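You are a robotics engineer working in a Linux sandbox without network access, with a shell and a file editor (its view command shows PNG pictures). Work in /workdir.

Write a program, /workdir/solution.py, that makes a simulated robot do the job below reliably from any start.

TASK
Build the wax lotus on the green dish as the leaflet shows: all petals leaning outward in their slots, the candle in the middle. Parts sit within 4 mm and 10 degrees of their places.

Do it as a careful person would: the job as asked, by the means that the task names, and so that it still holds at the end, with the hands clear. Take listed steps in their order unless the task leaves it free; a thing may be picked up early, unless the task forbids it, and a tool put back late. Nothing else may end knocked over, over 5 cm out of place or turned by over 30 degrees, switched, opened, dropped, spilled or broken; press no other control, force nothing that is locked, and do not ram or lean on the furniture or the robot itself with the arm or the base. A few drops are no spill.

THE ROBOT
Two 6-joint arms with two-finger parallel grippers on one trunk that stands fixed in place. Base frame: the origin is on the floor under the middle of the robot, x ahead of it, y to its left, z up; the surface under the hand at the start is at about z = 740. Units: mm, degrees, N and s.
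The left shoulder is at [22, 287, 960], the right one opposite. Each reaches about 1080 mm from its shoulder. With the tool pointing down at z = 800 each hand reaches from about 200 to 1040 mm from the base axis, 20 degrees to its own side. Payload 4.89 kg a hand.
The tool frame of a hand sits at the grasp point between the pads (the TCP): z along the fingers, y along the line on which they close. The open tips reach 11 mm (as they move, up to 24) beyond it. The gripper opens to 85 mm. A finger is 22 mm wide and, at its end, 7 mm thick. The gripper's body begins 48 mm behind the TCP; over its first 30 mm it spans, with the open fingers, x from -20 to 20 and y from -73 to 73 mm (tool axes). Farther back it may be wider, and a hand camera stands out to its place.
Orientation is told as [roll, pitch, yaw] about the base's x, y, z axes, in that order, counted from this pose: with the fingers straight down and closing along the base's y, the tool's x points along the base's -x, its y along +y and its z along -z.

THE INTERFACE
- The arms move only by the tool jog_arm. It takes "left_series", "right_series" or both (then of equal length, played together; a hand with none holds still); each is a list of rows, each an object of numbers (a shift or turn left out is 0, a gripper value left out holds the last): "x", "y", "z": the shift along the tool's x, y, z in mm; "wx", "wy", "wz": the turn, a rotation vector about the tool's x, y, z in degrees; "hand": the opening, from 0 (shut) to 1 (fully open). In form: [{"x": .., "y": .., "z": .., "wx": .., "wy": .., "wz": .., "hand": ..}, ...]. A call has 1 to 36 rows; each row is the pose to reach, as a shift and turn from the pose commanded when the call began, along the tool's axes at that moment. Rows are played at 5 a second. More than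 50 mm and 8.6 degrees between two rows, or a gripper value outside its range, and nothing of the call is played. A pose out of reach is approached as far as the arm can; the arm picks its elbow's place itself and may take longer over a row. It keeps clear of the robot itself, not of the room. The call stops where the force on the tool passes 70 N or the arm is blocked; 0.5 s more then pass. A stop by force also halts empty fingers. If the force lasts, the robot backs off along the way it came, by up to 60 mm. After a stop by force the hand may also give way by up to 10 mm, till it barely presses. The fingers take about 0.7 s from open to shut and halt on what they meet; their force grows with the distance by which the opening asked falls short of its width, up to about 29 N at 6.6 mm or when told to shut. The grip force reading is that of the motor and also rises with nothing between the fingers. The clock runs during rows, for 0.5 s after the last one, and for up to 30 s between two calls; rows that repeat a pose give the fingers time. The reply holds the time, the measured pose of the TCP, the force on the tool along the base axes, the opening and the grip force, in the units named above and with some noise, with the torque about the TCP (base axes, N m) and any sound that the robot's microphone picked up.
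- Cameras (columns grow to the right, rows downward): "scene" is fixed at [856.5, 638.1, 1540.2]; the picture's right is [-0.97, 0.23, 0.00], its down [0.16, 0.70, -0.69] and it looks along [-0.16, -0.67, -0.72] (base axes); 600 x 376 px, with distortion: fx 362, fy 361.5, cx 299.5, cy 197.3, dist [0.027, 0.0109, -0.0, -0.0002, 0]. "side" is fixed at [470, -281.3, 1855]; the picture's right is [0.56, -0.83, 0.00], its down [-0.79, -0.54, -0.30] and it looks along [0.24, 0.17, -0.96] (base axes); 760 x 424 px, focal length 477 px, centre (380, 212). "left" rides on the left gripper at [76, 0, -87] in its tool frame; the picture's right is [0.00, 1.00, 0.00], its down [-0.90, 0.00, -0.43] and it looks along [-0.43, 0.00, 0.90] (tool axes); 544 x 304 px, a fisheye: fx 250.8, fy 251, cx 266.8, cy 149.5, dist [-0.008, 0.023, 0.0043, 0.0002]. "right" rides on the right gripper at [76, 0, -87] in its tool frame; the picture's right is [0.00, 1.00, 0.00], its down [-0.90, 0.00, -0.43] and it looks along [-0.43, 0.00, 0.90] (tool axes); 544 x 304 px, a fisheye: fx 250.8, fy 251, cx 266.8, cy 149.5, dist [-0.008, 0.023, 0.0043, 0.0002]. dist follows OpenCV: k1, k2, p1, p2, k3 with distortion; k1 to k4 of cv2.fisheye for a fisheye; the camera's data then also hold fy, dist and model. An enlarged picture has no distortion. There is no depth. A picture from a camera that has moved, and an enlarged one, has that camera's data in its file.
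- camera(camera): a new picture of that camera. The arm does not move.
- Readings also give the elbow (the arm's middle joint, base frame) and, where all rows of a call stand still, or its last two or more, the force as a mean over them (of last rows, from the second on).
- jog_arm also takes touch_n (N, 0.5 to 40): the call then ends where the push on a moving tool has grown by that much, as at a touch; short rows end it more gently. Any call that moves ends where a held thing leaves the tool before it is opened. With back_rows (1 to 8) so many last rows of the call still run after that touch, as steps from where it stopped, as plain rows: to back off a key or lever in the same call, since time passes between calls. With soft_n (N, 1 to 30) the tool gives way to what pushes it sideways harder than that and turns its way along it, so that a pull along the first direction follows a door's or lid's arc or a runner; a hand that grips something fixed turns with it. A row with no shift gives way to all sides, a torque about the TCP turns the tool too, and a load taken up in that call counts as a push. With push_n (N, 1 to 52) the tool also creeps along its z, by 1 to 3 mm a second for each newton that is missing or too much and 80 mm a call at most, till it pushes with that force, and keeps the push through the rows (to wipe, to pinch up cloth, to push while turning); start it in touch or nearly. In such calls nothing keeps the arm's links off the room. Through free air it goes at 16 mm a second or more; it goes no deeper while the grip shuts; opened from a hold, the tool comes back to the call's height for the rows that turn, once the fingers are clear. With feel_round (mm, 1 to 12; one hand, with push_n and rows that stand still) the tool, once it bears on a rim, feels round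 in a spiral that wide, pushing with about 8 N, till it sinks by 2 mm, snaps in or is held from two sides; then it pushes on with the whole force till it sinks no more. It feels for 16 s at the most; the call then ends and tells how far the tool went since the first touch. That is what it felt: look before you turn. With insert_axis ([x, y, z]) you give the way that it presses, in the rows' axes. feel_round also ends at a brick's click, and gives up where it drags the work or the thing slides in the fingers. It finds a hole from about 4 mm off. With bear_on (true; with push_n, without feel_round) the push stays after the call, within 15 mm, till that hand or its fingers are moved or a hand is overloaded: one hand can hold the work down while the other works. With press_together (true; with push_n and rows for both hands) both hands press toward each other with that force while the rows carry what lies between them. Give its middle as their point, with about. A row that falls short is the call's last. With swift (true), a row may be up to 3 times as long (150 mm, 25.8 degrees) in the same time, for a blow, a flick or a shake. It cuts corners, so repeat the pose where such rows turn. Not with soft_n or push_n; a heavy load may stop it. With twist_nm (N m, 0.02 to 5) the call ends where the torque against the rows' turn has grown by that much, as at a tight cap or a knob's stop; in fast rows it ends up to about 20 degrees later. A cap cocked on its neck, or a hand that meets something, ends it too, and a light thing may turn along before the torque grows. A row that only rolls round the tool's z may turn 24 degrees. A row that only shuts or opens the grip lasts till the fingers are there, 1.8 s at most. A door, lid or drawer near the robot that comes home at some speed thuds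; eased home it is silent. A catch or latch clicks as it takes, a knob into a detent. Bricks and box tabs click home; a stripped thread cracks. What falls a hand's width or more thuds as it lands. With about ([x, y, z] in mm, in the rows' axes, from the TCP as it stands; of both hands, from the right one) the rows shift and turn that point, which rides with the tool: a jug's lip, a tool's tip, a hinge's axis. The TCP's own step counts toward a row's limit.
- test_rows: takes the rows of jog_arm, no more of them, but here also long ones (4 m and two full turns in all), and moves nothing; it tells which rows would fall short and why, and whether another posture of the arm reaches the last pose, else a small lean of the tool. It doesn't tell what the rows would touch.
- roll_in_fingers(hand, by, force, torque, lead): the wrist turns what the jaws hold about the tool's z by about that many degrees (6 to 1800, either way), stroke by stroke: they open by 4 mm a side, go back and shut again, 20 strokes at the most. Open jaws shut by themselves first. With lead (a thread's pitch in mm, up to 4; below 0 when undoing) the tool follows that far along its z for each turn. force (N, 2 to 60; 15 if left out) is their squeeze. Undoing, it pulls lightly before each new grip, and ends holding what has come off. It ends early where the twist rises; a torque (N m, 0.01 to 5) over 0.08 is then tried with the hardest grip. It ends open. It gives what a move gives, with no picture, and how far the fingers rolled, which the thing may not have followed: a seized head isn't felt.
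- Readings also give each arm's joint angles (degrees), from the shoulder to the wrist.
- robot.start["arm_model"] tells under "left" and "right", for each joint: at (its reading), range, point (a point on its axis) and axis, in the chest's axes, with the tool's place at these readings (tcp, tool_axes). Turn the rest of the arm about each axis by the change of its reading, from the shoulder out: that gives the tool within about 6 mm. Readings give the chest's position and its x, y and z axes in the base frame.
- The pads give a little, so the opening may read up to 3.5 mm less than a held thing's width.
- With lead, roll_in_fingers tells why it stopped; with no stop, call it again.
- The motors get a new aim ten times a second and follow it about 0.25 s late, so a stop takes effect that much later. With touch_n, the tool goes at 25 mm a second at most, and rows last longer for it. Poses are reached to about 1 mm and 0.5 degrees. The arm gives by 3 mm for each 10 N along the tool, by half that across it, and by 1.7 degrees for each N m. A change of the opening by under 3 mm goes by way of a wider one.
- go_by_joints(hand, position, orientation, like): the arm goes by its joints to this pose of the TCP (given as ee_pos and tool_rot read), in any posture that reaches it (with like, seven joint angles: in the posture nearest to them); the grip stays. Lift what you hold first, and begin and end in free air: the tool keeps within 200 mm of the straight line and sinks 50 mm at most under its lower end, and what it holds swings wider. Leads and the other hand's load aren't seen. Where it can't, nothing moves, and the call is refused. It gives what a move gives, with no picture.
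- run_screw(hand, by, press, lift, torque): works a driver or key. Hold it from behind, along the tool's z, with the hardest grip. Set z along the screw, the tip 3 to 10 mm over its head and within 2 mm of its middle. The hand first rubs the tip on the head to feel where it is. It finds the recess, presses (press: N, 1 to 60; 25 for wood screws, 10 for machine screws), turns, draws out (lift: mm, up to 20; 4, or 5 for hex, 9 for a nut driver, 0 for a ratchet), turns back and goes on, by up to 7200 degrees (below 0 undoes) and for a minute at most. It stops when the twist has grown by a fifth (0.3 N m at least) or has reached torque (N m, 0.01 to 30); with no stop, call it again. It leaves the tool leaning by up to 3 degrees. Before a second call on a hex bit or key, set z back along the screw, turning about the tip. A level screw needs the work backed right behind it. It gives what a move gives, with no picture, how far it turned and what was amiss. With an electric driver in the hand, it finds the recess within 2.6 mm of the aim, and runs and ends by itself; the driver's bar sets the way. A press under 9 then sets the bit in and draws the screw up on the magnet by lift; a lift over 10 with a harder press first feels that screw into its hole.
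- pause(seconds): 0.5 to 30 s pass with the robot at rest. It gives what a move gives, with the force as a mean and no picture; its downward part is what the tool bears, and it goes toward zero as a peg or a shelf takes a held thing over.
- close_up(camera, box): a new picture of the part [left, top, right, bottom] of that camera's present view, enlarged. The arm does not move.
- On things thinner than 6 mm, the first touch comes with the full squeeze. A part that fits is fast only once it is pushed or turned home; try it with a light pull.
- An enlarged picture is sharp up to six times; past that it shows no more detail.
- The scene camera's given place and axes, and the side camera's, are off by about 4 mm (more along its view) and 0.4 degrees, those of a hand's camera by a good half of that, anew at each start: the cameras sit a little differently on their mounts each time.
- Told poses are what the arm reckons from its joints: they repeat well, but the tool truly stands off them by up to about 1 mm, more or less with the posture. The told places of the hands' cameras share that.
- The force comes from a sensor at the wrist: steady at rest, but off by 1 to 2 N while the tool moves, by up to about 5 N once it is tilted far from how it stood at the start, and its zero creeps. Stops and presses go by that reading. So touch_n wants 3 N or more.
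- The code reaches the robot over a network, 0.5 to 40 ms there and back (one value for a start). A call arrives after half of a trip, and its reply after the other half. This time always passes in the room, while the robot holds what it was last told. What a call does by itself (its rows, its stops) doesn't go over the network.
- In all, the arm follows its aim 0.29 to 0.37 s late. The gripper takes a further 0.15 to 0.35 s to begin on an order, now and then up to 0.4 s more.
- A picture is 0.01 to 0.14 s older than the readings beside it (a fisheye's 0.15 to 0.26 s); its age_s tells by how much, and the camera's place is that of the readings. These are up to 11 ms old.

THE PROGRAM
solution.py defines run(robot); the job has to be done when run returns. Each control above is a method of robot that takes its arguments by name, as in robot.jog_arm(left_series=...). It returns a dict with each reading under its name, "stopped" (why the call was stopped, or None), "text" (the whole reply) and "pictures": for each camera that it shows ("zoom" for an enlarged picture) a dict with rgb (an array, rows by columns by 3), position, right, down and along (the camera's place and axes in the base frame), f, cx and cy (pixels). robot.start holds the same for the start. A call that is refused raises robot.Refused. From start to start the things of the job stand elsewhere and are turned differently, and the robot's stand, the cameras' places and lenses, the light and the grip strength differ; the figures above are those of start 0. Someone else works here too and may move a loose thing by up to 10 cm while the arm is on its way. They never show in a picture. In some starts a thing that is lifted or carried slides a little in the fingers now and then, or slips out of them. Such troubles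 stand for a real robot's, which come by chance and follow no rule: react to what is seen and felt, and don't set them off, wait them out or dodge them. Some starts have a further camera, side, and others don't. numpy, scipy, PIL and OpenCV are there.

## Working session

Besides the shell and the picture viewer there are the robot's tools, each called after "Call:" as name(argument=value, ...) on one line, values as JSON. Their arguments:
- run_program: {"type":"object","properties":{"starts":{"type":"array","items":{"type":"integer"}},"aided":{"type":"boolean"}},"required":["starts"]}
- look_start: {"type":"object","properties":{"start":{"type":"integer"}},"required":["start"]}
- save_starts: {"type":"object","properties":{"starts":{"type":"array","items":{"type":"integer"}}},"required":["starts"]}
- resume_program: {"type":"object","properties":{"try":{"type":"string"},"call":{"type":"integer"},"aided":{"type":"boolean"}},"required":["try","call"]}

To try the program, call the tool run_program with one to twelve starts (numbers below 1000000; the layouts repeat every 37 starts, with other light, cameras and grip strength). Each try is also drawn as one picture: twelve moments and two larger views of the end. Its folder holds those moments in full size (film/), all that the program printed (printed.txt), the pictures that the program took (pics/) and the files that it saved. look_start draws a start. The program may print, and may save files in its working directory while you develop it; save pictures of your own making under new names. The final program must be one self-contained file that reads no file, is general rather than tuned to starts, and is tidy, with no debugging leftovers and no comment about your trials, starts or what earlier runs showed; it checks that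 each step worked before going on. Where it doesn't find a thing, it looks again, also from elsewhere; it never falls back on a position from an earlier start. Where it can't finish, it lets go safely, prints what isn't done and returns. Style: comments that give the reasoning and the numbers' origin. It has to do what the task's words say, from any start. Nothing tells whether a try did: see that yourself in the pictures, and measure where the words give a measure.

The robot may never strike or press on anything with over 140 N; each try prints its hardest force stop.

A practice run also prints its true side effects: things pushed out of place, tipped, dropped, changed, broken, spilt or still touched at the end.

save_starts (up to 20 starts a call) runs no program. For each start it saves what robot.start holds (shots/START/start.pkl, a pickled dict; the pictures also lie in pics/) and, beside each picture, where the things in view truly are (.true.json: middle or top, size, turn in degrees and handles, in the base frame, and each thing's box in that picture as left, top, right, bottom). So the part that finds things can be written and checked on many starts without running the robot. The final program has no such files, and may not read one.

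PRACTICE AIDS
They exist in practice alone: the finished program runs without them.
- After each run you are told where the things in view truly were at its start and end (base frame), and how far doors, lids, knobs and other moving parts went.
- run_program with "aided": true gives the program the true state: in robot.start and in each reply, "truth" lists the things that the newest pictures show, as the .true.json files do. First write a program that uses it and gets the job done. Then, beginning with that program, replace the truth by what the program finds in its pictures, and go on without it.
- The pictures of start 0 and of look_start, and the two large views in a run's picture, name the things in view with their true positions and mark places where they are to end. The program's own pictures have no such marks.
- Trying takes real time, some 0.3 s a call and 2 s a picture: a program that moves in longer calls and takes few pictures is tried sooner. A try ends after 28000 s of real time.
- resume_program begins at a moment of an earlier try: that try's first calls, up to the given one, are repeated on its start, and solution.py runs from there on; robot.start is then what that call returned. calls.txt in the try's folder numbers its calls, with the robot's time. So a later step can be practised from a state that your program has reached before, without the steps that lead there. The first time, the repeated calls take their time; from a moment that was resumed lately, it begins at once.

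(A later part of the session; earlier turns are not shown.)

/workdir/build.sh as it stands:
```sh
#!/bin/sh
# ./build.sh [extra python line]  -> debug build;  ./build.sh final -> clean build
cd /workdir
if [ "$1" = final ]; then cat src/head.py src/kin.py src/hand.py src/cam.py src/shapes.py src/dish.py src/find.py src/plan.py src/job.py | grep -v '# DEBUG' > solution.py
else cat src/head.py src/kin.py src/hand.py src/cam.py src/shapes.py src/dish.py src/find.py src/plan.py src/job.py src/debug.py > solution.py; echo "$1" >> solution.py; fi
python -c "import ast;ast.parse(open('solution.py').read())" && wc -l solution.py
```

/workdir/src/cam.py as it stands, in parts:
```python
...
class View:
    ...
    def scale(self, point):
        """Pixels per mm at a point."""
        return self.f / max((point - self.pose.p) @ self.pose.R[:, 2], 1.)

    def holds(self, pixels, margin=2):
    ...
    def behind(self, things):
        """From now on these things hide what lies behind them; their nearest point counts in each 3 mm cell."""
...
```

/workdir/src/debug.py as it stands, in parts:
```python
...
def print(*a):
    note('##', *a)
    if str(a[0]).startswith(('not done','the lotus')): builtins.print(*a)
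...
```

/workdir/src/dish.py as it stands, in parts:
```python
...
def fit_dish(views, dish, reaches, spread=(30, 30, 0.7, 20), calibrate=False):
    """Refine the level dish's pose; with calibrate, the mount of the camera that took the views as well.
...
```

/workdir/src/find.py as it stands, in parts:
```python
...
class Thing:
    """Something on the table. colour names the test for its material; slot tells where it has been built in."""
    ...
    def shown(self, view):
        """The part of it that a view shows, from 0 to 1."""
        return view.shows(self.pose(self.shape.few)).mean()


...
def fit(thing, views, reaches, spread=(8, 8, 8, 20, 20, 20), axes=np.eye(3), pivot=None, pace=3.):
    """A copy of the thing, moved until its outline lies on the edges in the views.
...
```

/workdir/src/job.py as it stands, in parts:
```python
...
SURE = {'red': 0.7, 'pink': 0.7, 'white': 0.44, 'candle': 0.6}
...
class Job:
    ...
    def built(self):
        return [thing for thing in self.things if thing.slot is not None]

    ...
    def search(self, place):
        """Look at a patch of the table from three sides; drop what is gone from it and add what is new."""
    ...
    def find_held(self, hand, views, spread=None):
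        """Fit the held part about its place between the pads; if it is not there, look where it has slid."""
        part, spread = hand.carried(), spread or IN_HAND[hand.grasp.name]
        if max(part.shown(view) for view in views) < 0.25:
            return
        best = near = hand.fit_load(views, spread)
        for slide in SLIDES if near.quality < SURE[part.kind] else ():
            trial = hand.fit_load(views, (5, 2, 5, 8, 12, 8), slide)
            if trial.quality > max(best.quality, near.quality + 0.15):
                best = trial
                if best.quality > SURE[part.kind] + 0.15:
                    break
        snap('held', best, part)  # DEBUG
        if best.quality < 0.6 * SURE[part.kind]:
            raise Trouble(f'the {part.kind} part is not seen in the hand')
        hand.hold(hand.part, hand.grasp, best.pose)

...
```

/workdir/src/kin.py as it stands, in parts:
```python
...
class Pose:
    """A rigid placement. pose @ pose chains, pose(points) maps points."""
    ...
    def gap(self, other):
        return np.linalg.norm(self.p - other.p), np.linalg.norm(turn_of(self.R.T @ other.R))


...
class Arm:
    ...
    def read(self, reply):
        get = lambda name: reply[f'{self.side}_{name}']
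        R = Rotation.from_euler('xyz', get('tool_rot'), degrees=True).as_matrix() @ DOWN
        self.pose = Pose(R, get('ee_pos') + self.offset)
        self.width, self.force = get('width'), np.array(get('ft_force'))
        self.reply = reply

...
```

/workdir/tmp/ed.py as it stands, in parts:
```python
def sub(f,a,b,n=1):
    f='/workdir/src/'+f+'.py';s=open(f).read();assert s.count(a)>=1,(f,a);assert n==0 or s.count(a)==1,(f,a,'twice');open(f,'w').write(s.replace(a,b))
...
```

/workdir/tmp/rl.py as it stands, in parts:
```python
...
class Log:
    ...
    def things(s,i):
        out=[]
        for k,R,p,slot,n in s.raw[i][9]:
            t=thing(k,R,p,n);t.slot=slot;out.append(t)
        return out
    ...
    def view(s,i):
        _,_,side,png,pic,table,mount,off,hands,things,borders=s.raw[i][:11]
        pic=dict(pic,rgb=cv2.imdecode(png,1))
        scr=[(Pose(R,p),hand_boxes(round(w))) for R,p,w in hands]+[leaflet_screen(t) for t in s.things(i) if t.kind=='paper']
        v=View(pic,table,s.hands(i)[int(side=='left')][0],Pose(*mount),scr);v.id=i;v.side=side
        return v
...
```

```bash
cd /workdir && cat > tmp/mem.py <<'EOF'
from rl import *
import resource, time, tracemalloc
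L = Log('022_start33')
tracemalloc.start()
for i in L.raw:
    v = L.view(i); ts = L.things(i)
    big = [(t.kind, round(v.scale(t.middle))) for t in ts if v.scale(t.middle) > 30]
    if big: print(i, big, round(v.f))
for i in (111, 112, 113):
    job = L.job(i); tracemalloc.reset_peak(); t = time.time()
    v = L.view(i).behind(job.built())
    fit_dish([v], job.dish.pose, (2.5, 1.5, 0.8), (1.2, 1.2, 0.7, 0.3))
    print(i, tracemalloc.get_traced_memory()[1] >> 20, time.time() - t)
for f in L.fits:
    tracemalloc.reset_peak(); t = time.time()
    if f[1] == 'seated' and len(f[7]) == 3: continue
    th = Thing(f[2], Pose(*f[5])); vs = [L.view(i) for i in f[7]]
    fit(th, vs, (5, 2, 1))
    m = tracemalloc.get_traced_memory()[1] >> 20
    if m > 100: print(f[1], f[7], m, time.time() - t)
EOF
timeout 500 python tmp/mem.py
```

```text
25 [('wood', 338), ('pink', 338), ('pink', 338), ('pink', 338), ('pink', 338), ('white', 101), ('white', 338), ('white', 338)] 338
26 [('wood', 392), ('wood', 351), ('pink', 392), ('pink', 392), ('pink', 392), ('pink', 392), ('pink', 392), ('white', 392), ('white', 392), ('white', 392), ('white', 54), ('white', 392)] 392
27 [('wood', 390), ('wood', 390), ('red', 107), ('pink', 390), ('pink', 390), ('pink', 390), ('pink', 390), ('pink', 390), ('white', 390), ('white', 390), ('white', 390), ('white', 36), ('white', 390)] 390
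28 [('wood', 730), ('pink', 730), ('pink', 730), ('pink', 730), ('pink', 730), ('white', 62), ('white', 730), ('white', 730)] 730
38 [('wood', 306), ('paper', 338), ('red', 338), ('red', 338), ('red', 338), ('red', 338), ('red', 338), ('candle', 338)] 338
39 [('wood', 338), ('paper', 338), ('red', 338), ('red', 338), ('red', 338), ('red', 338), ('red', 338), ('candle', 338)] 338
40 [('wood', 338), ('paper', 338), ('red', 338), ('red', 75), ('red', 338), ('red', 338), ('red', 338), ('red', 338), ('candle', 338)] 338
41 [('paper', 728), ('red', 35), ('red', 728), ('red', 728), ('red', 728), ('candle', 728)] 728
42 [('red', 970)] 970
45 [('wood', 99), ('red', 338), ('red', 338), ('red', 57), ('red', 338)] 338
46 [('wood', 390), ('red', 390), ('red', 390), ('red', 390), ('red', 32), ('red', 390), ('pink', 390)] 390
47 [('wood', 393), ('red', 393), ('red', 393), ('red', 393), ('red', 393), ('red', 393), ('pink', 393)] 393
48 [('wood', 741), ('red', 741), ('red', 741), ('red', 741), ('red', 741), ('pink', 38)] 741
54 [('pink', 428)] 428
56 [('paper', 972)] 972
59 [('wood', 338), ('pink', 338), ('pink', 338), ('pink', 338), ('white', 338), ('white', 338), ('white', 338), ('white', 338), ('white', 338)] 338
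60 [('wood', 397), ('wood', 397), ('paper', 397), ('pink', 59), ('pink', 397), ('pink', 397), ('pink', 397), ('white', 397), ('white', 397), ('white', 397), ('white', 397), ('white', 397)] 397
61 [('wood', 397), ('wood', 397), ('paper', 397), ('pink', 397), ('pink', 397), ('pink', 397), ('pink', 397), ('white', 397), ('white', 397), ('white', 397), ('white', 397), ('white', 397)] 397
62 [('wood', 80), ('wood', 740), ('paper', 66), ('pink', 740), ('pink', 740), ('pink', 740), ('white', 740), ('white', 740), ('white', 740), ('white', 740), ('white', 740)] 740
66 [('wood', 338), ('red', 338), ('red', 338), ('red', 338)] 338
67 [('wood', 393), ('paper', 393), ('red', 393), ('red', 393), ('red', 393)] 393
68 [('wood', 393), ('paper', 393), ('red', 393), ('red', 393), ('red', 393), ('candle', 43)] 393
69 [('wood', 740), ('paper', 740), ('red', 740), ('red', 740)] 740
70 [('wood', 1054), ('wood', 170), ('paper', 35), ('pink', 78), ('pink', 1054), ('pink', 1054), ('pink', 1054), ('pink', 107), ('white', 1054), ('white', 1054), ('white', 1054), ('white', 556), ('white', 1054)] 1054
71 [('paper', 981), ('pink', 63)] 981
72 [('paper', 565)] 565
76 [('wood', 961), ('wood', 961), ('paper', 961), ('red', 40), ('red', 31), ('red', 64), ('pink', 442), ('pink', 961), ('pink', 961), ('pink', 961), ('white', 961), ('white', 961), ('white', 961), ('white', 961), ('white', 961)] 961
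77 [('paper', 76)] 904
79 [('pink', 338), ('pink', 338), ('pink', 338), ('pink', 338)] 338
80 [('wood', 369), ('red', 106), ('pink', 369), ('pink', 31), ('pink', 369), ('pink', 369), ('pink', 369)] 369
81 [('wood', 371), ('red', 371), ('red', 371), ('pink', 371), ('pink', 371), ('pink', 371), ('pink', 371), ('pink', 371)] 371
82 [('pink', 729), ('pink', 729), ('pink', 729), ('pink', 729)] 729
92 [('paper', 338), ('pink', 338), ('white', 338), ('white', 338), ('white', 276), ('white', 33)] 338
93 [('wood', 395), ('paper', 395), ('pink', 395), ('white', 395), ('white', 395), ('white', 395), ('white', 395)] 395
94 [('wood', 395), ('paper', 395), ('pink', 395), ('white', 395), ('white', 395), ('white', 395), ('white', 395), ('candle', 395), ('white', 395)] 395
95 [('paper', 739), ('pink', 739), ('white', 739), ('white', 739), ('white', 739), ('white', 739)] 739
101 [('wood', 572), ('wood', 572), ('pink', 572), ('pink', 572), ('pink', 572), ('white', 572), ('white', 572), ('white', 572), ('white', 572), ('white', 572)] 572
103 [('pink', 1050), ('pink', 1050), ('pink', 1050), ('white', 64), ('white', 347), ('white', 1050), ('white', 1050)] 1050
106 [('pink', 277)] 513
111 [('wood', 338)] 338
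112 [('wood', 381)] 381
113 [('wood', 383)] 383
114 [('wood', 741)] 741
119 [('paper', 486)] 486
120 [('wood', 546), ('wood', 546), ('pink', 546), ('pink', 546), ('pink', 546), ('pink', 546), ('white', 546), ('white', 546), ('white', 546), ('white', 546), ('white', 546)] 546
123 [('paper', 478)] 478
124 [('paper', 478), ('pink', 478), ('white', 44)] 478
125 [('paper', 756)] 756
126 [('paper', 981), ('candle', 96)] 981
131 [('pink', 416)] 416
136 [('wood', 338), ('wood', 338), ('pink', 338), ('pink', 338), ('white', 338), ('white', 338), ('white', 338), ('white', 338), ('white', 338)] 338
137 [('wood', 414), ('wood', 414), ('pink', 414), ('pink', 414), ('white', 414), ('white', 414), ('white', 414), ('white', 414), ('white', 414)] 414
138 [('wood', 414), ('wood', 414), ('pink', 414), ('pink', 414), ('white', 414), ('white', 414), ('white', 414), ('white', 414), ('white', 414)] 414
139 [('wood', 750), ('wood', 750), ('pink', 750), ('white', 750), ('white', 750), ('white', 750), ('white', 750), ('white', 750)] 750
146 [('green', 853), ('wood', 853), ('paper', 853), ('red', 853), ('red', 853), ('red', 853), ('red', 853), ('red', 853), ('red', 853), ('red', 853), ('red', 853), ('pink', 853), ('pink', 853), ('pink', 853), ('pink', 853), ('pink', 853), ('candle', 853)] 853
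147 [('green', 816), ('wood', 816), ('wood', 31), ('paper', 816), ('red', 816), ('red', 816), ('red', 816), ('red', 816), ('red', 816), ('red', 816), ('red', 816), ('red', 816), ('pink', 816), ('pink', 816), ('pink', 816), ('pink', 816), ('pink', 816), ('white', 816), ('candle', 816)] 816
148 [('green', 382), ('wood', 382), ('wood', 382), ('paper', 382), ('red', 382), ('red', 382), ('red', 382), ('red', 382), ('red', 382), ('red', 382), ('red', 382), ('red', 382), ('pink', 382), ('pink', 382), ('pink', 382), ('pink', 382), ('pink', 382), ('white', 382), ('candle', 382)] 382
161 [('pink', 601)] 601
162 [('pink', 600)] 600
169 [('wood', 472)] 472
171 [('wood', 126)] 957
174 [('wood', 644), ('wood', 644), ('paper', 644), ('white', 644), ('white', 644), ('white', 644), ('white', 644)] 644
178 [('white', 36)] 556
181 [('wood', 994), ('paper', 994)] 994
183 [('wood', 1002)] 1002
185 [('wood', 526), ('wood', 526), ('white', 526), ('white', 526), ('white', 526)] 526
186 [('wood', 560)] 560
187 [('wood', 51), ('white', 1040), ('white', 63), ('white', 1040)] 1040
189 [('paper', 57)] 478
190 [('wood', 572)] 572
193 [('paper', 494)] 494
194 [('paper', 495)] 495
195 [('paper', 32)] 775
196 [('wood', 50), ('red', 919), ('red', 919), ('red', 33), ('red', 919), ('pink', 66), ('pink', 919), ('pink', 919), ('white', 569)] 919
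206 [('wood', 643), ('paper', 643)] 643
210 [('white', 553)] 553
222 [('white', 38)] 552
224 [('green', 897), ('wood', 897), ('paper', 897), ('red', 897), ('red', 897), ('red', 897), ('red', 897), ('red', 897), ('red', 897), ('red', 115), ('red', 897), ('pink', 897), ('pink', 897), ('pink', 897), ('pink', 897), ('pink', 897), ('pink', 897), ('white', 897), ('white', 897), ('white', 897), ('white', 897), ('candle', 897)] 897
225 [('wood', 829), ('paper', 829), ('red', 43), ('red', 35), ('pink', 35), ('pink', 31), ('candle', 804)] 829
226 [('wood', 404), ('paper', 404)] 404
235 [('wood', 531), ('wood', 531)] 531
240 [('white', 560)] 560
247 [('paper', 31)] 620
111 19 0.03614664077758789
112 21 0.033538818359375
113 24 0.03559303283691406
```

```bash
cd /workdir && cat tmp/ed.py && S=400 C=4 python tmp/rl.py 022_start29 194 195 196 197 198 && grep -h "held white" runs/02[0-2]_start*/log.txt | awk '{print}' | python -c "
import sys,re
for l in sys.stdin:
    m=re.search(r'q ([\d.]+) views \[(.*?)\] moved \[(.*?)\] \[(.*?)\]',l)
    p=[float(x) for x in m[3].split()];r=[float(x) for x in m[4].split()]
    if sum(x*x for x in p)>64 or sum(x*x for x in r)>225: print(l[:130].rstrip())
"
```

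```text
def sub(f,a,b,n=1):
    f='/workdir/src/'+f+'.py';s=open(f).read();assert s.count(a)>=1,(f,a);assert n==0 or s.count(a)==1,(f,a,'twice');open(f,'w').write(s.replace(a,b))
def between(f,a,b,new):
    "replace from the start of a up to (not including) b"
    f='/workdir/src/'+f+'.py';s=open(f).read();i=s.index(a);j=s.index(b,i) if b else len(s);open(f,'w').write(s[:i]+new+s[j:])
  1170  1573 c540 held white q 0.59 views [173] moved [-0.4 -0.2  2.1] [73.1  3.1 -1.2] up [-0.2 -1.1  9.9] low 117.05
  1258  1864 c617 held white q 0.59 views [195] moved [  0.3 -14.7  -5.4] [ -4.9   5.5 -11. ] up [ 2.8 -9.5  1.1] low 125.45
  1459  2158 c717 held white q 0.71 views [226] moved [ 1.  -1.5 -1.9] [ 0.7 -3.4 17.8] up [2.5 9.5 2.1] low 112.04
```

View /workdir/tmp/o.png

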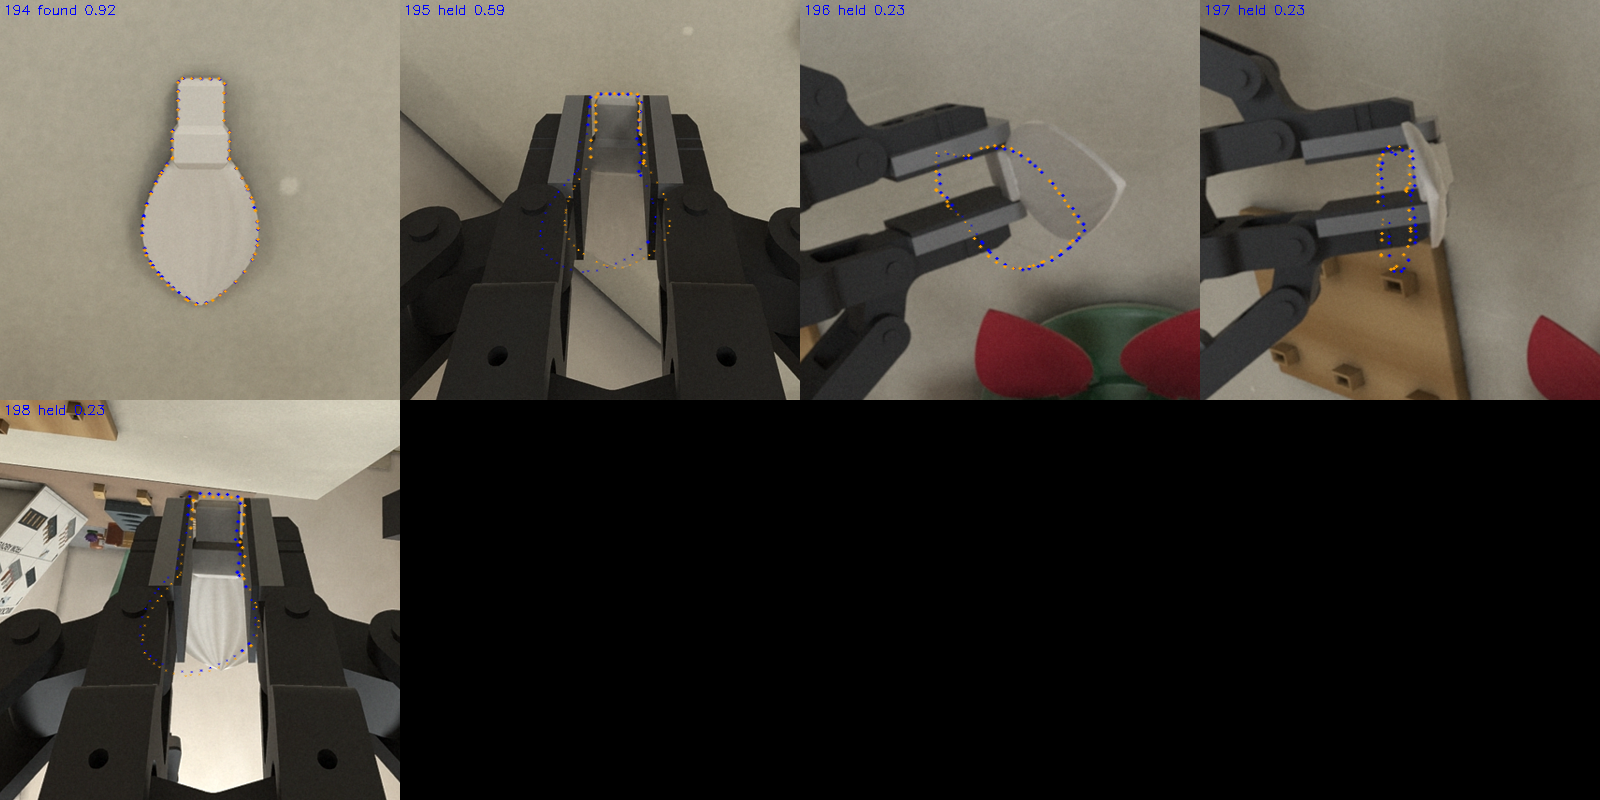

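```bash
cd /workdir && cat > tmp/shown.py <<'EOF'
from rl import *
import glob, re, os
rows = []
for d in sorted(glob.glob('/workdir/runs/019_*') + glob.glob('/workdir/runs/02[0-2]_*')):
    run = os.path.basename(d)
    lines = open(d + '/log.txt').read().split('\n')
    names = {}; name = None; last = None
    for l in lines:
        w = l.split()
        if len(w) > 4 and w[3] == 'closed': name = w[4]; last = 'closed'
        elif len(w) > 4 and w[3] == 'held':
            ids = re.search(r'views \[(.*?)\]', l)[1].split(',')
            if last == 'closed' and len(ids) == 1: names[int(ids[0])] = name
            last = None
    L = Log(run)
    for f in L.fits:
        if f[1] == 'held' and len(f[7]) == 1 and f[7][0] in names:
            v = L.view(f[7][0]); a, b = Thing(f[2], Pose(*f[5])), Thing(f[2], Pose(*f[4]))
            rows.append((f[2], names[f[7][0]], a.shown(v), f[6], *a.pose.gap(b.pose), run, f[7][0]))
import collections
by = collections.defaultdict(list)
for r in rows: by[r[:2]].append(r)
np.set_printoptions(precision=2)
for k, rs in sorted(by.items()):
    print(k, len(rs), 'shown', np.percentile([r[2] for r in rs], [0, 10, 50, 100]), 'q', np.percentile([r[3] for r in rs], [0, 10, 50]))
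for r in rows:
    if r[4] > 7 or r[5] > 12 or r[3] < SURE[r[0]]: print(r[:2], np.array(r[2:6]), r[6:])
EOF
timeout 550 python tmp/shown.py
```

```text
('candle', 'top') 32 shown [0.94 1.   1.   1.  ] q [0.66 0.71 0.77]
('pink', 'collar') 39 shown [0.34 0.35 0.48 1.  ] q [0.59 0.68 0.82]
('pink', 'edges') 147 shown [0.84 0.99 1.   1.  ] q [0.66 0.78 0.83]
('pink', 'side') 1 shown [0.53 0.53 0.53 0.53] q [0.85 0.85 0.85]
('red', 'collar') 41 shown [0.28 0.36 0.61 1.  ] q [0.63 0.78 0.87]
('red', 'edges') 221 shown [0.88 1.   1.   1.  ] q [0.68 0.9  0.93]
('red', 'ends') 2 shown [1. 1. 1. 1.] q [0.91 0.91 0.93]
('red', 'side') 7 shown [0.65 0.65 0.67 0.92] q [0.74 0.77 0.83]
('white', 'collar') 62 shown [0.41 0.52 0.7  1.  ] q [0.37 0.51 0.63]
('white', 'edges') 98 shown [0.93 0.96 1.   1.  ] q [0.44 0.66 0.74]
('white', 'ends') 13 shown [1. 1. 1. 1.] q [0.59 0.67 0.77]
('pink', 'collar') [ 0.37  0.62  3.38 11.41] ('019_start10', 177)
('white', 'collar') [ 0.57  0.55 17.5  37.54] ('019_start11', 30)
('red', 'collar') [0.38 0.69 3.48 4.1 ] ('019_start11', 96)
('pink', 'collar') [0.48 0.66 0.88 2.33] ('019_start15', 125)
('pink', 'collar') [0.42 0.64 1.41 5.54] ('019_start18', 156)
('pink', 'collar') [0.47 0.68 1.53 5.4 ] ('019_start8', 24)
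('pink', 'collar') [0.36 0.59 1.33 3.61] ('019_start8', 167)
('white', 'collar') [ 0.64  0.63  9.1  14.38] ('019_start8', 223)
('red', 'side') [ 0.67  0.82 15.52 16.21] ('020_start24', 111)
('red', 'collar') [ 1.    0.9   4.34 12.3 ] ('020_start25', 79)
('white', 'collar') [0.55 0.37 2.26 8.44] ('020_start25', 153)
('white', 'edges') [ 1.    0.44  5.76 10.73] ('021_start0', 24)
('red', 'edges') [1.   0.68 2.39 4.18] ('021_start0', 115)
('white', 'collar') [ 0.52  0.59  2.12 73.16] ('021_start0', 173)
('pink', 'collar') [ 0.4   0.83  0.85 15.64] ('021_start1', 150)
('pink', 'edges') [1.   0.66 3.26 5.87] ('021_start5', 24)
('pink', 'edges') [1.   0.68 0.96 0.56] ('021_start6', 42)
('white', 'collar') [ 0.64  0.59 15.63 13.2 ] ('022_start29', 195)
('pink', 'collar') [ 1.    0.87  2.67 16.63] ('022_start31', 100)
('pink', 'collar') [ 1.    0.95  3.52 19.86] ('022_start32', 103)
('pink', 'collar') [ 0.44  0.82  6.26 63.54] ('022_start32', 115)
('red', 'collar') [0.28 0.63 1.3  2.79] ('022_start33', 72)
('red', 'collar') [ 1.    0.92  3.16 13.81] ('022_start33', 85)
('white', 'collar') [ 1.    0.71  2.58 18.1 ] ('022_start33', 226)
```

```bash
cd /workdir && for x in "022_start32 115" "019_start11 30" "019_start8 223" "020_start24 111" "021_start1 150" "019_start10 177"; do set -- $x; echo == $x; grep -A4 "views \[$2\]" runs/$1/log.txt | cut -c1-140; done
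```

```text
== 022_start32 115
   709  1044 c353 held pink q 0.82 views [115] moved [-2.2  5.6  1.8] [ 62.4   3.7 -11.4] up [-0.6 -0.4 10. ] low 115.21
   709  1044 c353 slot None inf
   709  1044 c353 show
   719  1060 c357 held pink q 0.86 views [116, 117] moved [ 0.4 -4.5  4.7] [-63.5  13.1  20.8] up [-2.  -1.4  9.7] low 128.30
   723  1064 c358 slot None inf
== 019_start11 30
   170   311 c78 held white q 0.55 views [30] moved [  0.  -16.5  -5.9] [-37.5  -0.4  -0.6] up [-0.5 -8.9 -4.6] low 89.79
   178   322 c80 put down [ 460.4 -329.4  765.8] 6.18
   200   347 c89 rack 0.83 [-0.2 -2.9 -0. ]
   200   349 c89 searched [ 461.  -355.9  755. ] {'red': 8, 'pink': 6, 'white': 5, 'candle': 1}
   200   349 c89 ## laying a white part down elsewhere
== 019_start8 223
  1530  2269 c701 held white q 0.63 views [223] moved [ 0.6 -8.5 -3.3] [ -1.9   2.9 -13.9] up [ 2.3 -9.6  1.5] low 121.37
  1530  2269 c701 slot None inf
  1530  2271 c701 meeting 0.64 tip 10.47
  1544  2292 c707 held white q 0.72 views [224, 225, 226] moved [-2.3  8.3  2.7] [ 0.8 -2.1 15.6] up [ 0.4 -5.8  8.2] low 135.56
  1551  2301 c710 closed tip 0.42 5.50 5.00 [3.5 0.8 0.1]
== 020_start24 111
   875  1304 c346 held red q 0.82 views [111] moved [-13.4   7.7   1.5] [ 4.3  9.7 12.2] up [-7.2 -4.4  5.3] low 117.89
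   880  1311 c348 put down [521.4  95.2 791.3] 15.79
   900  1334 c357 searched [521.6  94.6 755. ] {'red': 2, 'pink': 6, 'white': 5, 'candle': 1}
   930  1396 c361 found red q 0.00 views [115, 116] moved [ 0.3  1.6 -2.1] [2.8 8.7 2.7] up [-10.    0.4   0.8] low 4.30
   930  1396 c361 ## trouble: the red part is not where it was
== 021_start1 150
  1041  1461 c465 held pink q 0.83 views [150] moved [-0.   0.5  0.7] [-15.6  -0.5  -0.2] up [ 0.  -9.8  2.1] low 94.25
  1048  1469 c467 put down [490.9 -28.7 768.2] 3.18
  1066  1489 c476 searched [491.2  14.5 755. ] {'red': 0, 'pink': 6, 'white': 6, 'candle': 1}
  1066  1491 c476 ## laying a white part down elsewhere
  1079  1505 c481 found white q 0.88 views [154, 155] moved [ 0.4  0.9 -0.5] [-1.4  0.2  3.8] up [-0.5 -9.8  1.9] low -1.17
== 019_start10 177
  1238  1811 c558 held pink q 0.62 views [177] moved [-3.3  0.6 -0.4] [-2.1 11.2 -0.5] up [-1.7 -9.1  3.7] low 110.67
  1244  1822 c560 put down [538.2 131.5 772.5] 4.14
  1264  1847 c569 rack 0.83 [-0.3  0.1 -0. ]
  1264  1847 c569 searched [520.7 155.3 755. ] {'red': 0, 'pink': 1, 'white': 5, 'candle': 1}
  1287  1881 c574 found pink q 0.94 views [181, 182] moved [ 0.1 -0.1 -0.2] [-0.2  0.2  0.2] up [-0.  -8.8  4.7] low -0.19
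```

```bash
cd /workdir/tmp && cat > e21.py <<'EOF'
from ed import *
sub('cam', '''        """Pixels per mm at a point."""
        return self.f / max((point - self.pose.p) @ self.pose.R[:, 2], 1.)
''', '''        """Pixels per mm at a point. One beside or behind the camera counts as in the picture's corner."""
        way = point - self.pose.p
        return self.f / max(way @ self.pose.R[:, 2], 0.6 * np.linalg.norm(way), 1.)
''')
sub('job', '''        if max(part.shown(view) for view in views) < 0.25:
            return
''', '''        if sum(part.shown(view) for view in views) < 0.75:      # the fingers' edges would be taken for the part's
            return
''')
EOF
python e21.py && cd .. && cat tmp/state.py && grep -n "" runs/016_start17/log.txt | tail -40 | cut -c1-150; ./build.sh "$(python tmp/state.py 016_start17 194)"; sed -n 605,620p runs/016_start17/calls.txt | cut -c1-150
```

```text
# python tmp/state.py RUN VIEW -> prints the extra build line that restores the job's state of that view (for resume_program)
import pickle,sys,base64
S={};n=int(sys.argv[2])
with open(f'/workdir/runs/{sys.argv[1]}/log.pkl','rb') as f:
    while True:
        e=pickle.load(f)
        if e[0]!='view': continue
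        S[e[2]]=(e[5],e[6],e[7]);S['things']=e[9];S['borders']=e[10]
        if e[1]==n: break
print(f'resume({base64.b64encode(pickle.dumps(S)).decode()!r})')
425:  1678  2955 c689 seated pink q 0.95 views [227, 228, 229] moved [-0.4  0.4  0.6] [ 0.5 -0.2  0.2] up [ 0.  -0.8 10. ] low 22.03
426:  1678  2955 c689 seated pink q 0.96 views [227, 228, 229] moved [-0.2  0.3  0.6] [ 0.5 -0.2  0.6] up [ 0.  -0.8 10. ] low 22.05
427:  1678  2955 c689 seated pink q 0.97 views [227, 228, 229] moved [-0.4  0.3  0.5] [ 0.8 -0.3 -0.3] up [ 0.1 -0.7 10. ] low 21.92
428:  1678  2955 c689 seated white q 0.91 views [227, 228, 229] moved [-0.2  0.7  0.2] [ 0.9 -0.4 -0.2] up [ 0.1 -0.7 10. ] low 29.54
429:  1678  2955 c689 seated white q 0.77 views [227, 228, 229] moved [0.4 0.9 0.5] [ 1.1 -0.4  0.2] up [ 0.1 -0.7 10. ] low 29.81
430:  1720  3010 c716 ## found {'red': 0, 'pink': 0, 'white': 3, 'candle': 1}
431:  1736  3029 c722 searched [725.   -9.3 755. ] {'red': 0, 'pink': 0, 'white': 3, 'candle': 1}
432:  1736  3043 c722 ## pushing a white part into the open
433:  1736  3101 c722 ## trouble: the white part is out of reach
434:  1782  3140 c729 searched [724.8  -9.4 755. ] {'red': 0, 'pink': 0, 'white': 3, 'candle': 1}
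435:  1782  3151 c729 ## pushing a white part into the open
436:  1782  3211 c729 ## trouble: the white part is out of reach
437:  1829  3250 c736 searched [724.9  -9.2 755. ] {'red': 0, 'pink': 0, 'white': 3, 'candle': 1}
438:  1829  3261 c736 ## pushing a white part into the open
439:  1829  3320 c736 ## trouble: the white part is out of reach
440:  1876  3358 c743 flower 273 606 0.79 [-0.1 -0.1 -0.2]
441:  1876  3358 c743 seated red q 0.98 views [251, 252, 253] moved [-1.3 -1.6  1.4] [-0.8  2.2  0.5] up [-0.4 -1.   9.9] low 14.76
442:  1876  3358 c743 seated red q 0.94 views [251, 252, 253] moved [ 0.2 -0.2  0.2] [ 0.3 -1.4 -0.9] up [ 0.3 -0.8 10. ] low 13.56
443:  1876  3358 c743 seated red q 0.92 views [251, 252, 253] moved [-0.2 -0.3  0.1] [ 0.7 -0.2 -0. ] up [ 0.  -0.8 10. ] low 13.57
444:  1876  3358 c743 seated red q 0.93 views [251, 252, 253] moved [ 0.9 -1.   1. ] [-0.1 -1.2 -0.2] up [ 0.2 -0.9 10. ] low 14.35
445:  1876  3358 c743 seated red q 0.96 views [251, 252, 253] moved [ 0.5  0.1 -0. ] [ 0.8 -1.1 -0.7] up [ 0.2 -0.7 10. ] low 13.30
446:  1876  3358 c743 seated red q 0.94 views [251, 252, 253] moved [-0.7 -0.1  0.1] [ 0.6 -0.4 -0.5] up [ 0.1 -0.8 10. ] low 13.56
447:  1876  3359 c743 seated red q 0.97 views [251, 252, 253] moved [-0.9 -0.2  0. ] [0.8 0.9 0.7] up [-0.2 -0.7 10. ] low 13.43
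448:  1876  3359 c743 seated red q 0.95 views [251, 252, 253] moved [ 0.9 -2.   1.8] [-1.3 -0.6  0.3] up [ 0.1 -1.1  9.9] low 15.34
449:  1876  3359 c743 seated pink q 0.97 views [251, 252, 253] moved [0.1 0.1 0.8] [ 0.4 -0.1  0.1] up [ 0.  -0.8 10. ] low 22.23
450:  1876  3359 c743 seated pink q 0.80 views [251, 252, 253] moved [ 0.4 -0.   0.7] [-0.  -0.2 -0.1] up [ 0.  -0.9 10. ] low 22.16
451:  1876  3359 c743 seated pink q 0.88 views [251, 252, 253] moved [-0.1  0.2  0.6] [ 0.2  0.2 -0.3] up [-0.  -0.8 10. ] low 21.98
452:  1876  3359 c743 seated pink q 0.94 views [251, 252, 253] moved [-0.4  0.3  0.7] [ 0.5 -0.2  0.1] up [ 0.  -0.8 10. ] low 22.06
453:  1876  3359 c743 seated pink q 0.95 views [251, 252, 253] moved [-0.1  0.1  0.7] [ 0.4 -0.2  0.5] up [ 0.  -0.8 10. ] low 22.09
454:  1876  3359 c743 seated pink q 0.97 views [251, 252, 253] moved [-0.4  0.6  0.5] [ 1.1 -0.1 -0.1] up [ 0.  -0.7 10. ] low 21.88
455:  1876  3359 c743 seated white q 0.93 views [251, 252, 253] moved [-0.1  0.6  0.2] [ 0.8 -0.2 -0.3] up [ 0.  -0.7 10. ] low 29.57
456:  1876  3359 c743 seated white q 0.77 views [251, 252, 253] moved [0.5 0.9 0.4] [ 1.2 -0.4  0.2] up [ 0.1 -0.7 10. ] low 29.77
457:  1919  3413 c770 ## found {'red': 0, 'pink': 0, 'white': 3, 'candle': 1}
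458:  1935  3430 c776 searched [725.1  -9.3 755. ] {'red': 0, 'pink': 0, 'white': 3, 'candle': 1}
459:  1935  3443 c776 ## pushing a white part into the open
460:  1935  3511 c776 ## trouble: the white part is out of reach
461:  1982  3546 c783 searched [724.9  -9.3 755. ] {'red': 0, 'pink': 0, 'white': 3, 'candle': 1}
462:  1982  3568 c783 ## pushing a white part into the open
463:  1982  3635 c783 ## trouble: the white part is out of reach
464:  1982  3635 c783 ## not done (too many steps have failed); parts missing from the dish: {'red': 0, 'pink': 0, 'white': 3, 'candle': 1}
2426 solution.py
605 1314.0 s close_up
606 1319.1 s jog_arm
607 1319.2 s close_up
608 1324.1 s jog_arm
609 1330.2 s jog_arm
610 1330.2 s close_up
611 1333.1 s jog_arm
612 1333.1 s close_up
613 1337.2 s jog_arm
614 1337.2 s close_up
615 1371.5 s jog_arm
616 1377.2 s jog_arm
617 1377.2 s close_up
618 1380.1 s jog_arm
619 1380.1 s close_up
620 1384.2 s jog_arm
```

Call:
resume_program(try="016_start17", call=614, aided=true)

```text
start 17: the program crashed; ended at 1337 s after 0 calls; force stops 0; side effects: none; picture: runs/023_start17/film.png
truly, at the start (base frame, mm): large red petal middle [809.0, 493.0, 742.0], turned -51.0 degrees; large red petal middle [713.0, 148.0, 777.0], turned -94.0 degrees; large red petal middle [962.0, 452.0, 742.0], turned -109.0 degrees; large red petal middle [608.0, 249.0, 742.0], turned -175.0 degrees; large red petal middle [755.0, 332.0, 748.0], turned 114.0 degrees; large red petal middle [887.0, 244.0, 749.0], turned 78.0 degrees; large red petal middle [973.0, 356.0, 742.0], turned 119.0 degrees; large red petal middle [573.0, 90.0, 742.0], turned -176.0 degrees; medium pink petal middle [727.0, -108.0, 744.0], turned 25.0 degrees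; medium pink petal middle [564.0, -269.0, 742.0], turned 40.0 degrees; medium pink petal middle [567.0, -164.0, 742.0], turned -100.0 degrees; medium pink petal middle [627.0, -113.0, 742.0], turned -170.0 degrees; medium pink petal middle [799.0, -353.0, 744.0], turned -180.0 degrees; medium pink petal middle [878.0, -369.0, 748.0], turned 3.0 degrees; small white petal middle [924.0, 35.0, 743.0], turned -133.0 degrees; small white petal middle [860.0, -121.0, 753.0], turned -114.0 degrees
truly, at the end (base frame, mm): large red petal middle [672.0, -28.0, 779.0], turned 112.0 degrees; large red petal middle [829.0, 37.0, 779.0], turned -68.0 degrees; large red petal middle [829.0, -28.0, 779.0], turned -113.0 degrees; large red petal middle [718.0, -73.0, 779.0], turned 157.0 degrees; large red petal middle [783.0, -73.0, 779.0], turned -158.0 degrees; large red petal middle [672.0, 38.0, 779.0], turned 67.0 degrees; large red petal middle [783.0, 83.0, 779.0], turned -23.0 degrees; large red petal middle [718.0, 83.0, 779.0], turned 22.0 degrees; medium pink petal middle [751.0, 63.0, 795.0], turned 0.0 degrees; medium pink petal middle [801.0, 34.0, 795.0], turned -60.0 degrees; medium pink petal middle [700.0, -24.0, 795.0], turned 120.0 degrees; medium pink petal middle [801.0, -24.0, 795.0], turned -120.0 degrees; medium pink petal middle [750.0, -54.0, 795.0], turned 180.0 degrees; medium pink petal middle [700.0, 34.0, 795.0], turned 60.0 degrees; small white petal middle [924.0, 35.0, 743.0], turned -133.0 degrees; small white petal middle [783.0, 5.0, 803.0], turned -90.0 degrees
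Traceback (most recent call last):
  File "solution.py", line 2405, in run
    try: _run(Counted(robot))
         ~~~~^^^^^^^^^^^^^^^^
  File "solution.py", line 2343, in run
    job = Job(robot)
  File "solution.py", line 2384, in init
    _init(self, robot); JOB[:] = [self]
    ~~~~~^^^^^^^^^^^^^
  File "solution.py", line 1653, in __init__
    self.hands = right, left = Hand(robot, 'right'), Hand(robot, 'left')
                               ~~~~^^^^^^^^^^^^^^^^
  File "solution.py", line 1564, in __init__
    self.lens = robot.start['pictures'][side]
                ~~~~~~~~~~~~~~~~~~~~~~~^^^^^^
KeyError: 'right'

Traceback (most recent call last):
  File "solution.py", line 2407, in run
    builtins.print('built', len(JOB[0].built()), 'real', round(time.time() - T0), 'cpu', round(time.process_time()), 'MB', resource.getrusage(resource.RUSAGE_SELF).ru_maxrss // 1024)
                                ~~~^^^
IndexError: list index out of range
```

```bash
cd /workdir && cat src/kin.py | sed -n 60,188p; cat src/hand.py | head -60; sed -n 600,616p runs/016_start17/calls.txt | cut -c1-60; grep -n "c61[0-9] \|c60[0-9] " runs/016_start17/log.txt | cut -c1-150
```

```text
        return self.shifted(-d * self.R[:, 2])

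    def gap(self, other):
        return np.linalg.norm(self.p - other.p), np.linalg.norm(turn_of(self.R.T @ other.R))


# ---------------------------------------------------------------- the arms
# Link lengths as they follow from the joint points in robot.start["arm_model"].
UPPER, FORE, SIDEWAYS, WRIST, TOOL = 425., 392., 134., 100., 242.
ROLL_LIMIT = 171.                   # the last joint stops at 175 degrees
SPAN = 809.                         # from shoulder to wrist; at 817 mm the elbow is stretched


def tip_reach(width):
    """How far the finger tips stand beyond the TCP: they swing on 57 mm links, from 11 mm to 24 mm."""
    return 11 + 0.935 * (math.sqrt(57.15 ** 2 - (width / 2 - 4.9) ** 2) - 43.)


class Arm:
    """One arm: its kinematics, and moves given in the base frame."""

    def __init__(self, robot, side):
        self.robot, self.side = robot, side
        self.sign = 1 if side == 'right' else -1
        self.base = np.array(robot.start['chest position']) + robot.start['arm_model'][side]['point'][0]
        self.offset = np.zeros(3)                       # added to told places, so that both arms agree on the dish
        self.read(robot.start)
        self.aim = self.pose
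        self.opening = 85.

    def read(self, reply):
        get = lambda name: reply[f'{self.side}_{name}']
        R = Rotation.from_euler('xyz', get('tool_rot'), degrees=True).as_matrix() @ DOWN
        self.pose = Pose(R, get('ee_pos') + self.offset)
        self.width, self.force = get('width'), np.array(get('ft_force'))
        self.reply = reply

    def wrist_axes(self, p, z):
        """For a TCP and tool direction: the wrist's centre, the arm plane's normal, the wrist's cross axis."""
        centre = p - TOOL * z
        d = centre - self.base
        pan = math.atan2(d[1], d[0]) - math.asin(self.sign * SIDEWAYS / max(math.hypot(d[0], d[1]), 2 * SIDEWAYS))
        normal = np.array([-math.sin(pan), math.cos(pan), 0.])
        return centre, normal, unit(cross(z, normal))

    def roll(self, pose):
        """The last joint's angle, counted about the tool's z."""
        axis = self.wrist_axes(pose.p, pose.R[:, 2])[2]
        return math.degrees(math.atan2(axis @ pose.R[:, 1], -axis @ pose.R[:, 0]))

    def pose_of(self, p, z, roll):
        x = -self.wrist_axes(p, z)[2]
        return Pose(np.c_[x, cross(z, x), z] @ rot_z(roll), p)

    def joints(self, pose):
        """Elbow, two wrist points and wrist centre for a pose, or None where the arm cannot stand so."""
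        z = pose.R[:, 2]
        centre, normal, axis = self.wrist_axes(pose.p, z)
        ahead = cross(normal, UP)
        wrist = centre - WRIST * axis
        r, h = (wrist - self.base) @ ahead, wrist[2] - self.base[2]
        span = math.hypot(r, h)
        # Stay off the stretched elbow, the folded elbow, the lined-up wrist and the roll's stop.
        if not 260 < span < SPAN or abs(z @ normal) > 0.88 or abs(self.roll(pose)) > ROLL_LIMIT:
            return None
        lift = math.atan2(h, r) + math.acos((span ** 2 + UPPER ** 2 - FORE ** 2) / (2 * span * UPPER))
        elbow = self.base + UPPER * (math.cos(lift) * ahead + math.sin(lift) * UP) + 7 * self.sign * normal
        return elbow, wrist - 127 * self.sign * normal, wrist, centre

    def eased(self, pose, about=None):
        """The pose, leaning outward (about the TCP, or a point) as far as it takes to reach it: a degree gains 4 mm."""
        pivot = Pose(p=pose.p if about is None else about)
        for _ in range(5):
            centre, normal, axis = self.wrist_axes(pose.p, pose.R[:, 2])
            way = centre - WRIST * axis - self.base
            excess = np.linalg.norm(way - (way @ normal) * normal) - (SPAN - 0.3)
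            if excess < 0.2:
                break
            pose = pivot @ Pose(turn(-normal * min(excess / 4, 6))) @ pivot.inv() @ pose
        return pose

    def line(self, a, b, step=45., spin=8.):
        """Poses from a to b: the TCP goes straight and the roll never passes its stop."""
        roll_a, roll_b = self.roll(a), self.roll(b)
        gap, turned = a.gap(b)
        n = max(1, math.ceil(gap / step), math.ceil(max(turned, abs(roll_b - roll_a) * 0.8) / spin))
        while n < 400:
            poses = [a] + [self.pose_of(a.p + (b.p - a.p) * t, unit(a.R[:, 2] * (1 - t) + b.R[:, 2] * t),
                                        roll_a + (roll_b - roll_a) * t) for t in np.arange(1, n) / n] + [b]
            poses = [self.eased(pose) for pose in poses]
            if max(u.gap(v)[1] for u, v in zip(poses, poses[1:])) <= spin + 0.3:
                return poses[1:]
            n = math.ceil(n * 1.15)
        raise Trouble('the wrist would have to flip')

    def play(self, poses, opening=None, **options):
        """Play poses as rows. Returns why it stopped, or None."""
        if opening is not None:
            self.opening = opening
        while poses:
            rows = []
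            for pose in poses[:36]:
                step = self.aim.inv() @ pose
                spin = turn_of(step.R)
                if np.linalg.norm(spin) > 165:      # a rotation vector flips at 180 degrees
                    break
                rows.append(dict(zip(('x', 'y', 'z', 'wx', 'wy', 'wz'), map(float, np.r_[step.p, spin]))))
                if opening is not None:
                    rows[-1]['hand'] = min(1., opening / 85.)
            reply = self.robot.jog_arm(**{self.side + '_series': rows}, **options)
            self.read(reply)
            self.aim, poses = poses[len(rows) - 1], poses[len(rows):]
            off, turned = self.aim.gap(self.pose)
            if reply['stopped'] or off > 12 or turned > 5:
                self.aim = self.pose
                return reply['stopped'] or 'fell short'
        # Rows count from the robot's own aim, which creeps from call to call; at rest the reading tells it.
        self.aim = self.pose
        return None

    def move(self, *goals, opening=None, step=45., spin=8., rest=2, **options):
        poses = [self.aim]
        for goal in goals:
            if max(goal.gap(poses[-1])) > 0.01 or goal is goals[-1]:
                poses += self.line(poses[-1], goal, step, spin)
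        return self.play(poses[1:] + poses[-1:] * rest, opening, **options)

    def grip(self, opening):
        self.play([self.aim] * 3, opening)


@functools.lru_cache(maxsize=None)
def hand_boxes(opening, shut=None):
    """Boxes around the gripper in its tool frame, measured in pictures: their middles and half sizes.

    With shut, they hold all that the fingers sweep between the two widths. The first eight are the fingers."""
    shut = opening if shut is None else shut
    h, g, t, u = opening / 2, shut / 2, tip_reach(shut), tip_reach(opening)
    fingers = [(11, g, h + 7, u - 38, t),                       # pad
               (8, g + 6, h + 13.5, u - 38, t - 4),             # the bar behind it
               (13.5, g + 1, h + 17, u - 50, t - 31),
               (13.5, g + 4, h + 30, u - 56, t - 40),           # knuckle
               (19.5, min(g + 1, max(12, g - 12)), h + 36 - h / 9, u - 62, t - 46),       # links
               (19.5, 0, 58 + h / 3, -95, t - 60)]
    boxes = [(-x, x, *sorted((side * y0, side * y1)), z0, z1) for x, y0, y1, z0, z1 in fingers for side in (1, -1)]
    boxes += [(-32, 32, -44, 44, -100, -62), (-42, 42, -42, 42, -190, -95),     # body and flange
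              (40, 102, -24, 24, -128, -78), (-85, -35, -25, 25, -130, -80)]    # camera, and the box opposite
    boxes = np.array(boxes, float).reshape(-1, 3, 2)
    return boxes.mean(2), np.ptp(boxes, axis=2) / 2


def box_gap(points, middles, halves):
    """The least distance from points to boxes; below zero for a point inside one."""
    if not len(points):
        return 99.
    d = abs(points.T - middles[:, :, None]) - halves[:, :, None]
    return float((np.linalg.norm(np.maximum(d, 0), axis=1) + np.minimum(d.max(1), 0)).min())


@functools.lru_cache(maxsize=None)
def hand_balls(opening):
    """Balls (x, y, z, radius) around all of the gripper but its fingers."""
    h, t = opening / 2, tip_reach(opening)
    links = [(0, side * y, z, r) for side in (1, -1)
             for y, z, r in ((h + 8, t - 62, 22), (h + 23 - h / 9, t - 60, 22), (38 + h / 3, -72, 27))]
    body = [(0, 0, -95, 48), (0, 0, -135, 48), (0, 0, -185, 48), (80, 0, -102, 33), (-60, 0, -105, 36)]
    return np.array(links + body)


def arm_balls(arm, pose, opening):
    """Balls around the arm and the gripper's body, or None where the arm cannot stand so."""
    joints = arm.joints(pose)
    if joints is None:
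        return None
    elbow, end, wrist, centre = joints
    hand = hand_balls(round(opening))
    # The wrist's housings are 80 mm thick and stand out by 58 mm; the elbow's is 120 mm thick.
    links = [(*(elbow + (end - elbow) * t), 72 if t == 0 else 48) for t in (0, .2, .4, .6, .8)]
    links += [(*end, 60), (*(end + wrist) / 2, 48), (*wrist, 60), (*(wrist + centre) / 2, 48), (*centre, 60)]
    return np.r_[np.c_[pose(hand[:, :3]), hand[:, 3]], links]


def ball_gap(a, b):
    return (np.linalg.norm(a[:, None, :3] - b[:, :3], axis=2) - a[:, 3:] - b[:, 3]).min()
600 1304.7 s jog_arm
601 1304.8 s close_up
602 1310.5 s jog_arm
603 1310.5 s close_up
604 1314.0 s jog_arm
605 1314.0 s close_up
606 1319.1 s jog_arm
607 1319.2 s close_up
608 1324.1 s jog_arm
609 1330.2 s jog_arm
610 1330.2 s close_up
611 1333.1 s jog_arm
612 1333.1 s close_up
613 1337.2 s jog_arm
614 1337.2 s close_up
615 1371.5 s jog_arm
616 1377.2 s jog_arm
357:  1305  2112 c601 seated white q 0.36 views [190] moved [ 0.6 -3.3  0.7] [-3.  -2.5  2.7] up [ 0.4 -1.4  9.9] low 30.15
358:  1319  2129 c607 flower 268 535 0.79 [-0.  -0.   0.1]
359:  1319  2129 c607 seated red q 0.97 views [191, 192, 193] moved [-1.5 -1.5  1.6] [-0.8  2.3  0.4] up [-0.4 -1.   9.9] low 14.92
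360:  1319  2129 c607 seated red q 0.93 views [191, 192, 193] moved [ 0.2 -0.5  0.6] [ 0.1 -1.5 -0.8] up [ 0.3 -0.8 10. ] low 13.97
361:  1319  2130 c607 seated red q 0.94 views [191, 192, 193] moved [-0.  -0.3  0.3] [ 0.6 -0.4 -0.2] up [ 0.1 -0.8 10. ] low 13.71
362:  1319  2130 c607 seated red q 0.93 views [191, 192, 193] moved [ 0.8 -0.9  0.8] [ 0.  -1.  -0.1] up [ 0.2 -0.9 10. ] low 14.25
363:  1319  2130 c607 seated red q 0.97 views [191, 192, 193] moved [ 0.6 -0.3  0.3] [ 0.5 -1.3 -0.8] up [ 0.2 -0.8 10. ] low 13.63
364:  1319  2130 c607 seated red q 0.95 views [191, 192, 193] moved [-0.6 -0.1  0.3] [ 0.7 -0.5 -0.6] up [ 0.1 -0.7 10. ] low 13.70
365:  1319  2130 c607 seated red q 0.98 views [191, 192, 193] moved [-0.8 -0.2  0.4] [0.7 1.  1. ] up [-0.2 -0.7 10. ] low 13.77
366:  1319  2130 c607 seated red q 0.95 views [191, 192, 193] moved [ 0.5 -1.9  1.9] [-1.1 -0.3  0.2] up [ 0.  -1.1  9.9] low 15.48
367:  1319  2130 c607 seated pink q 0.96 views [191, 192, 193] moved [0.2 0.3 0.9] [ 0.5 -0.1  0.1] up [ 0.  -0.8 10. ] low 22.28
368:  1319  2130 c607 seated pink q 0.84 views [191, 192, 193] moved [ 0.1 -0.2  0.8] [-0.1  0.2  0.1] up [-0.  -0.9 10. ] low 22.25
369:  1319  2130 c607 seated pink q 0.89 views [191, 192, 193] moved [-0.1  0.1  0.8] [ 0.2  0.2 -0.3] up [-0.  -0.8 10. ] low 22.22
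370:  1319  2130 c607 seated pink q 0.96 views [191, 192, 193] moved [-0.3  0.3  0.7] [ 0.5 -0.2  0.2] up [ 0.  -0.8 10. ] low 22.09
371:  1319  2130 c607 seated pink q 0.95 views [191, 192, 193] moved [-0.2  0.1  0.9] [ 0.4 -0.1  0.5] up [ 0.  -0.8 10. ] low 22.33
372:  1319  2130 c607 seated pink q 0.97 views [191, 192, 193] moved [-0.5  0.7  0.7] [ 1.3 -0.1 -0.3] up [ 0.  -0.6 10. ] low 22.06
373:  1319  2131 c607 seated white q 0.21 views [191, 192, 193] moved [ 0.6 -2.4 -1.6] [-1.2 -1.6 -4. ] up [ 0.3 -1.1  9.9] low 27.87
374:  1319  2131 c607 seated white q 0.93 views [191, 192, 193] moved [-0.2  0.7  0.5] [ 0.9 -0.3 -0.3] up [ 0.1 -0.7 10. ] low 29.89
375:  1319  2131 c607 seated white q 0.78 views [191, 192, 193] moved [0.4 1.  0.6] [ 1.2 -0.4  0.1] up [ 0.1 -0.7 10. ] low 29.96
376:  1319  2131 c607 ## a white part is not in its place
377:  1337  2150 c614 searched [750.6   4.8 755. ] {'red': 0, 'pink': 0, 'white': 3, 'candle': 1}
378:  1337  2160 c614 ## pushing a white part into the open
379:  1337  2222 c614 ## trouble: the white part is out of reach
```

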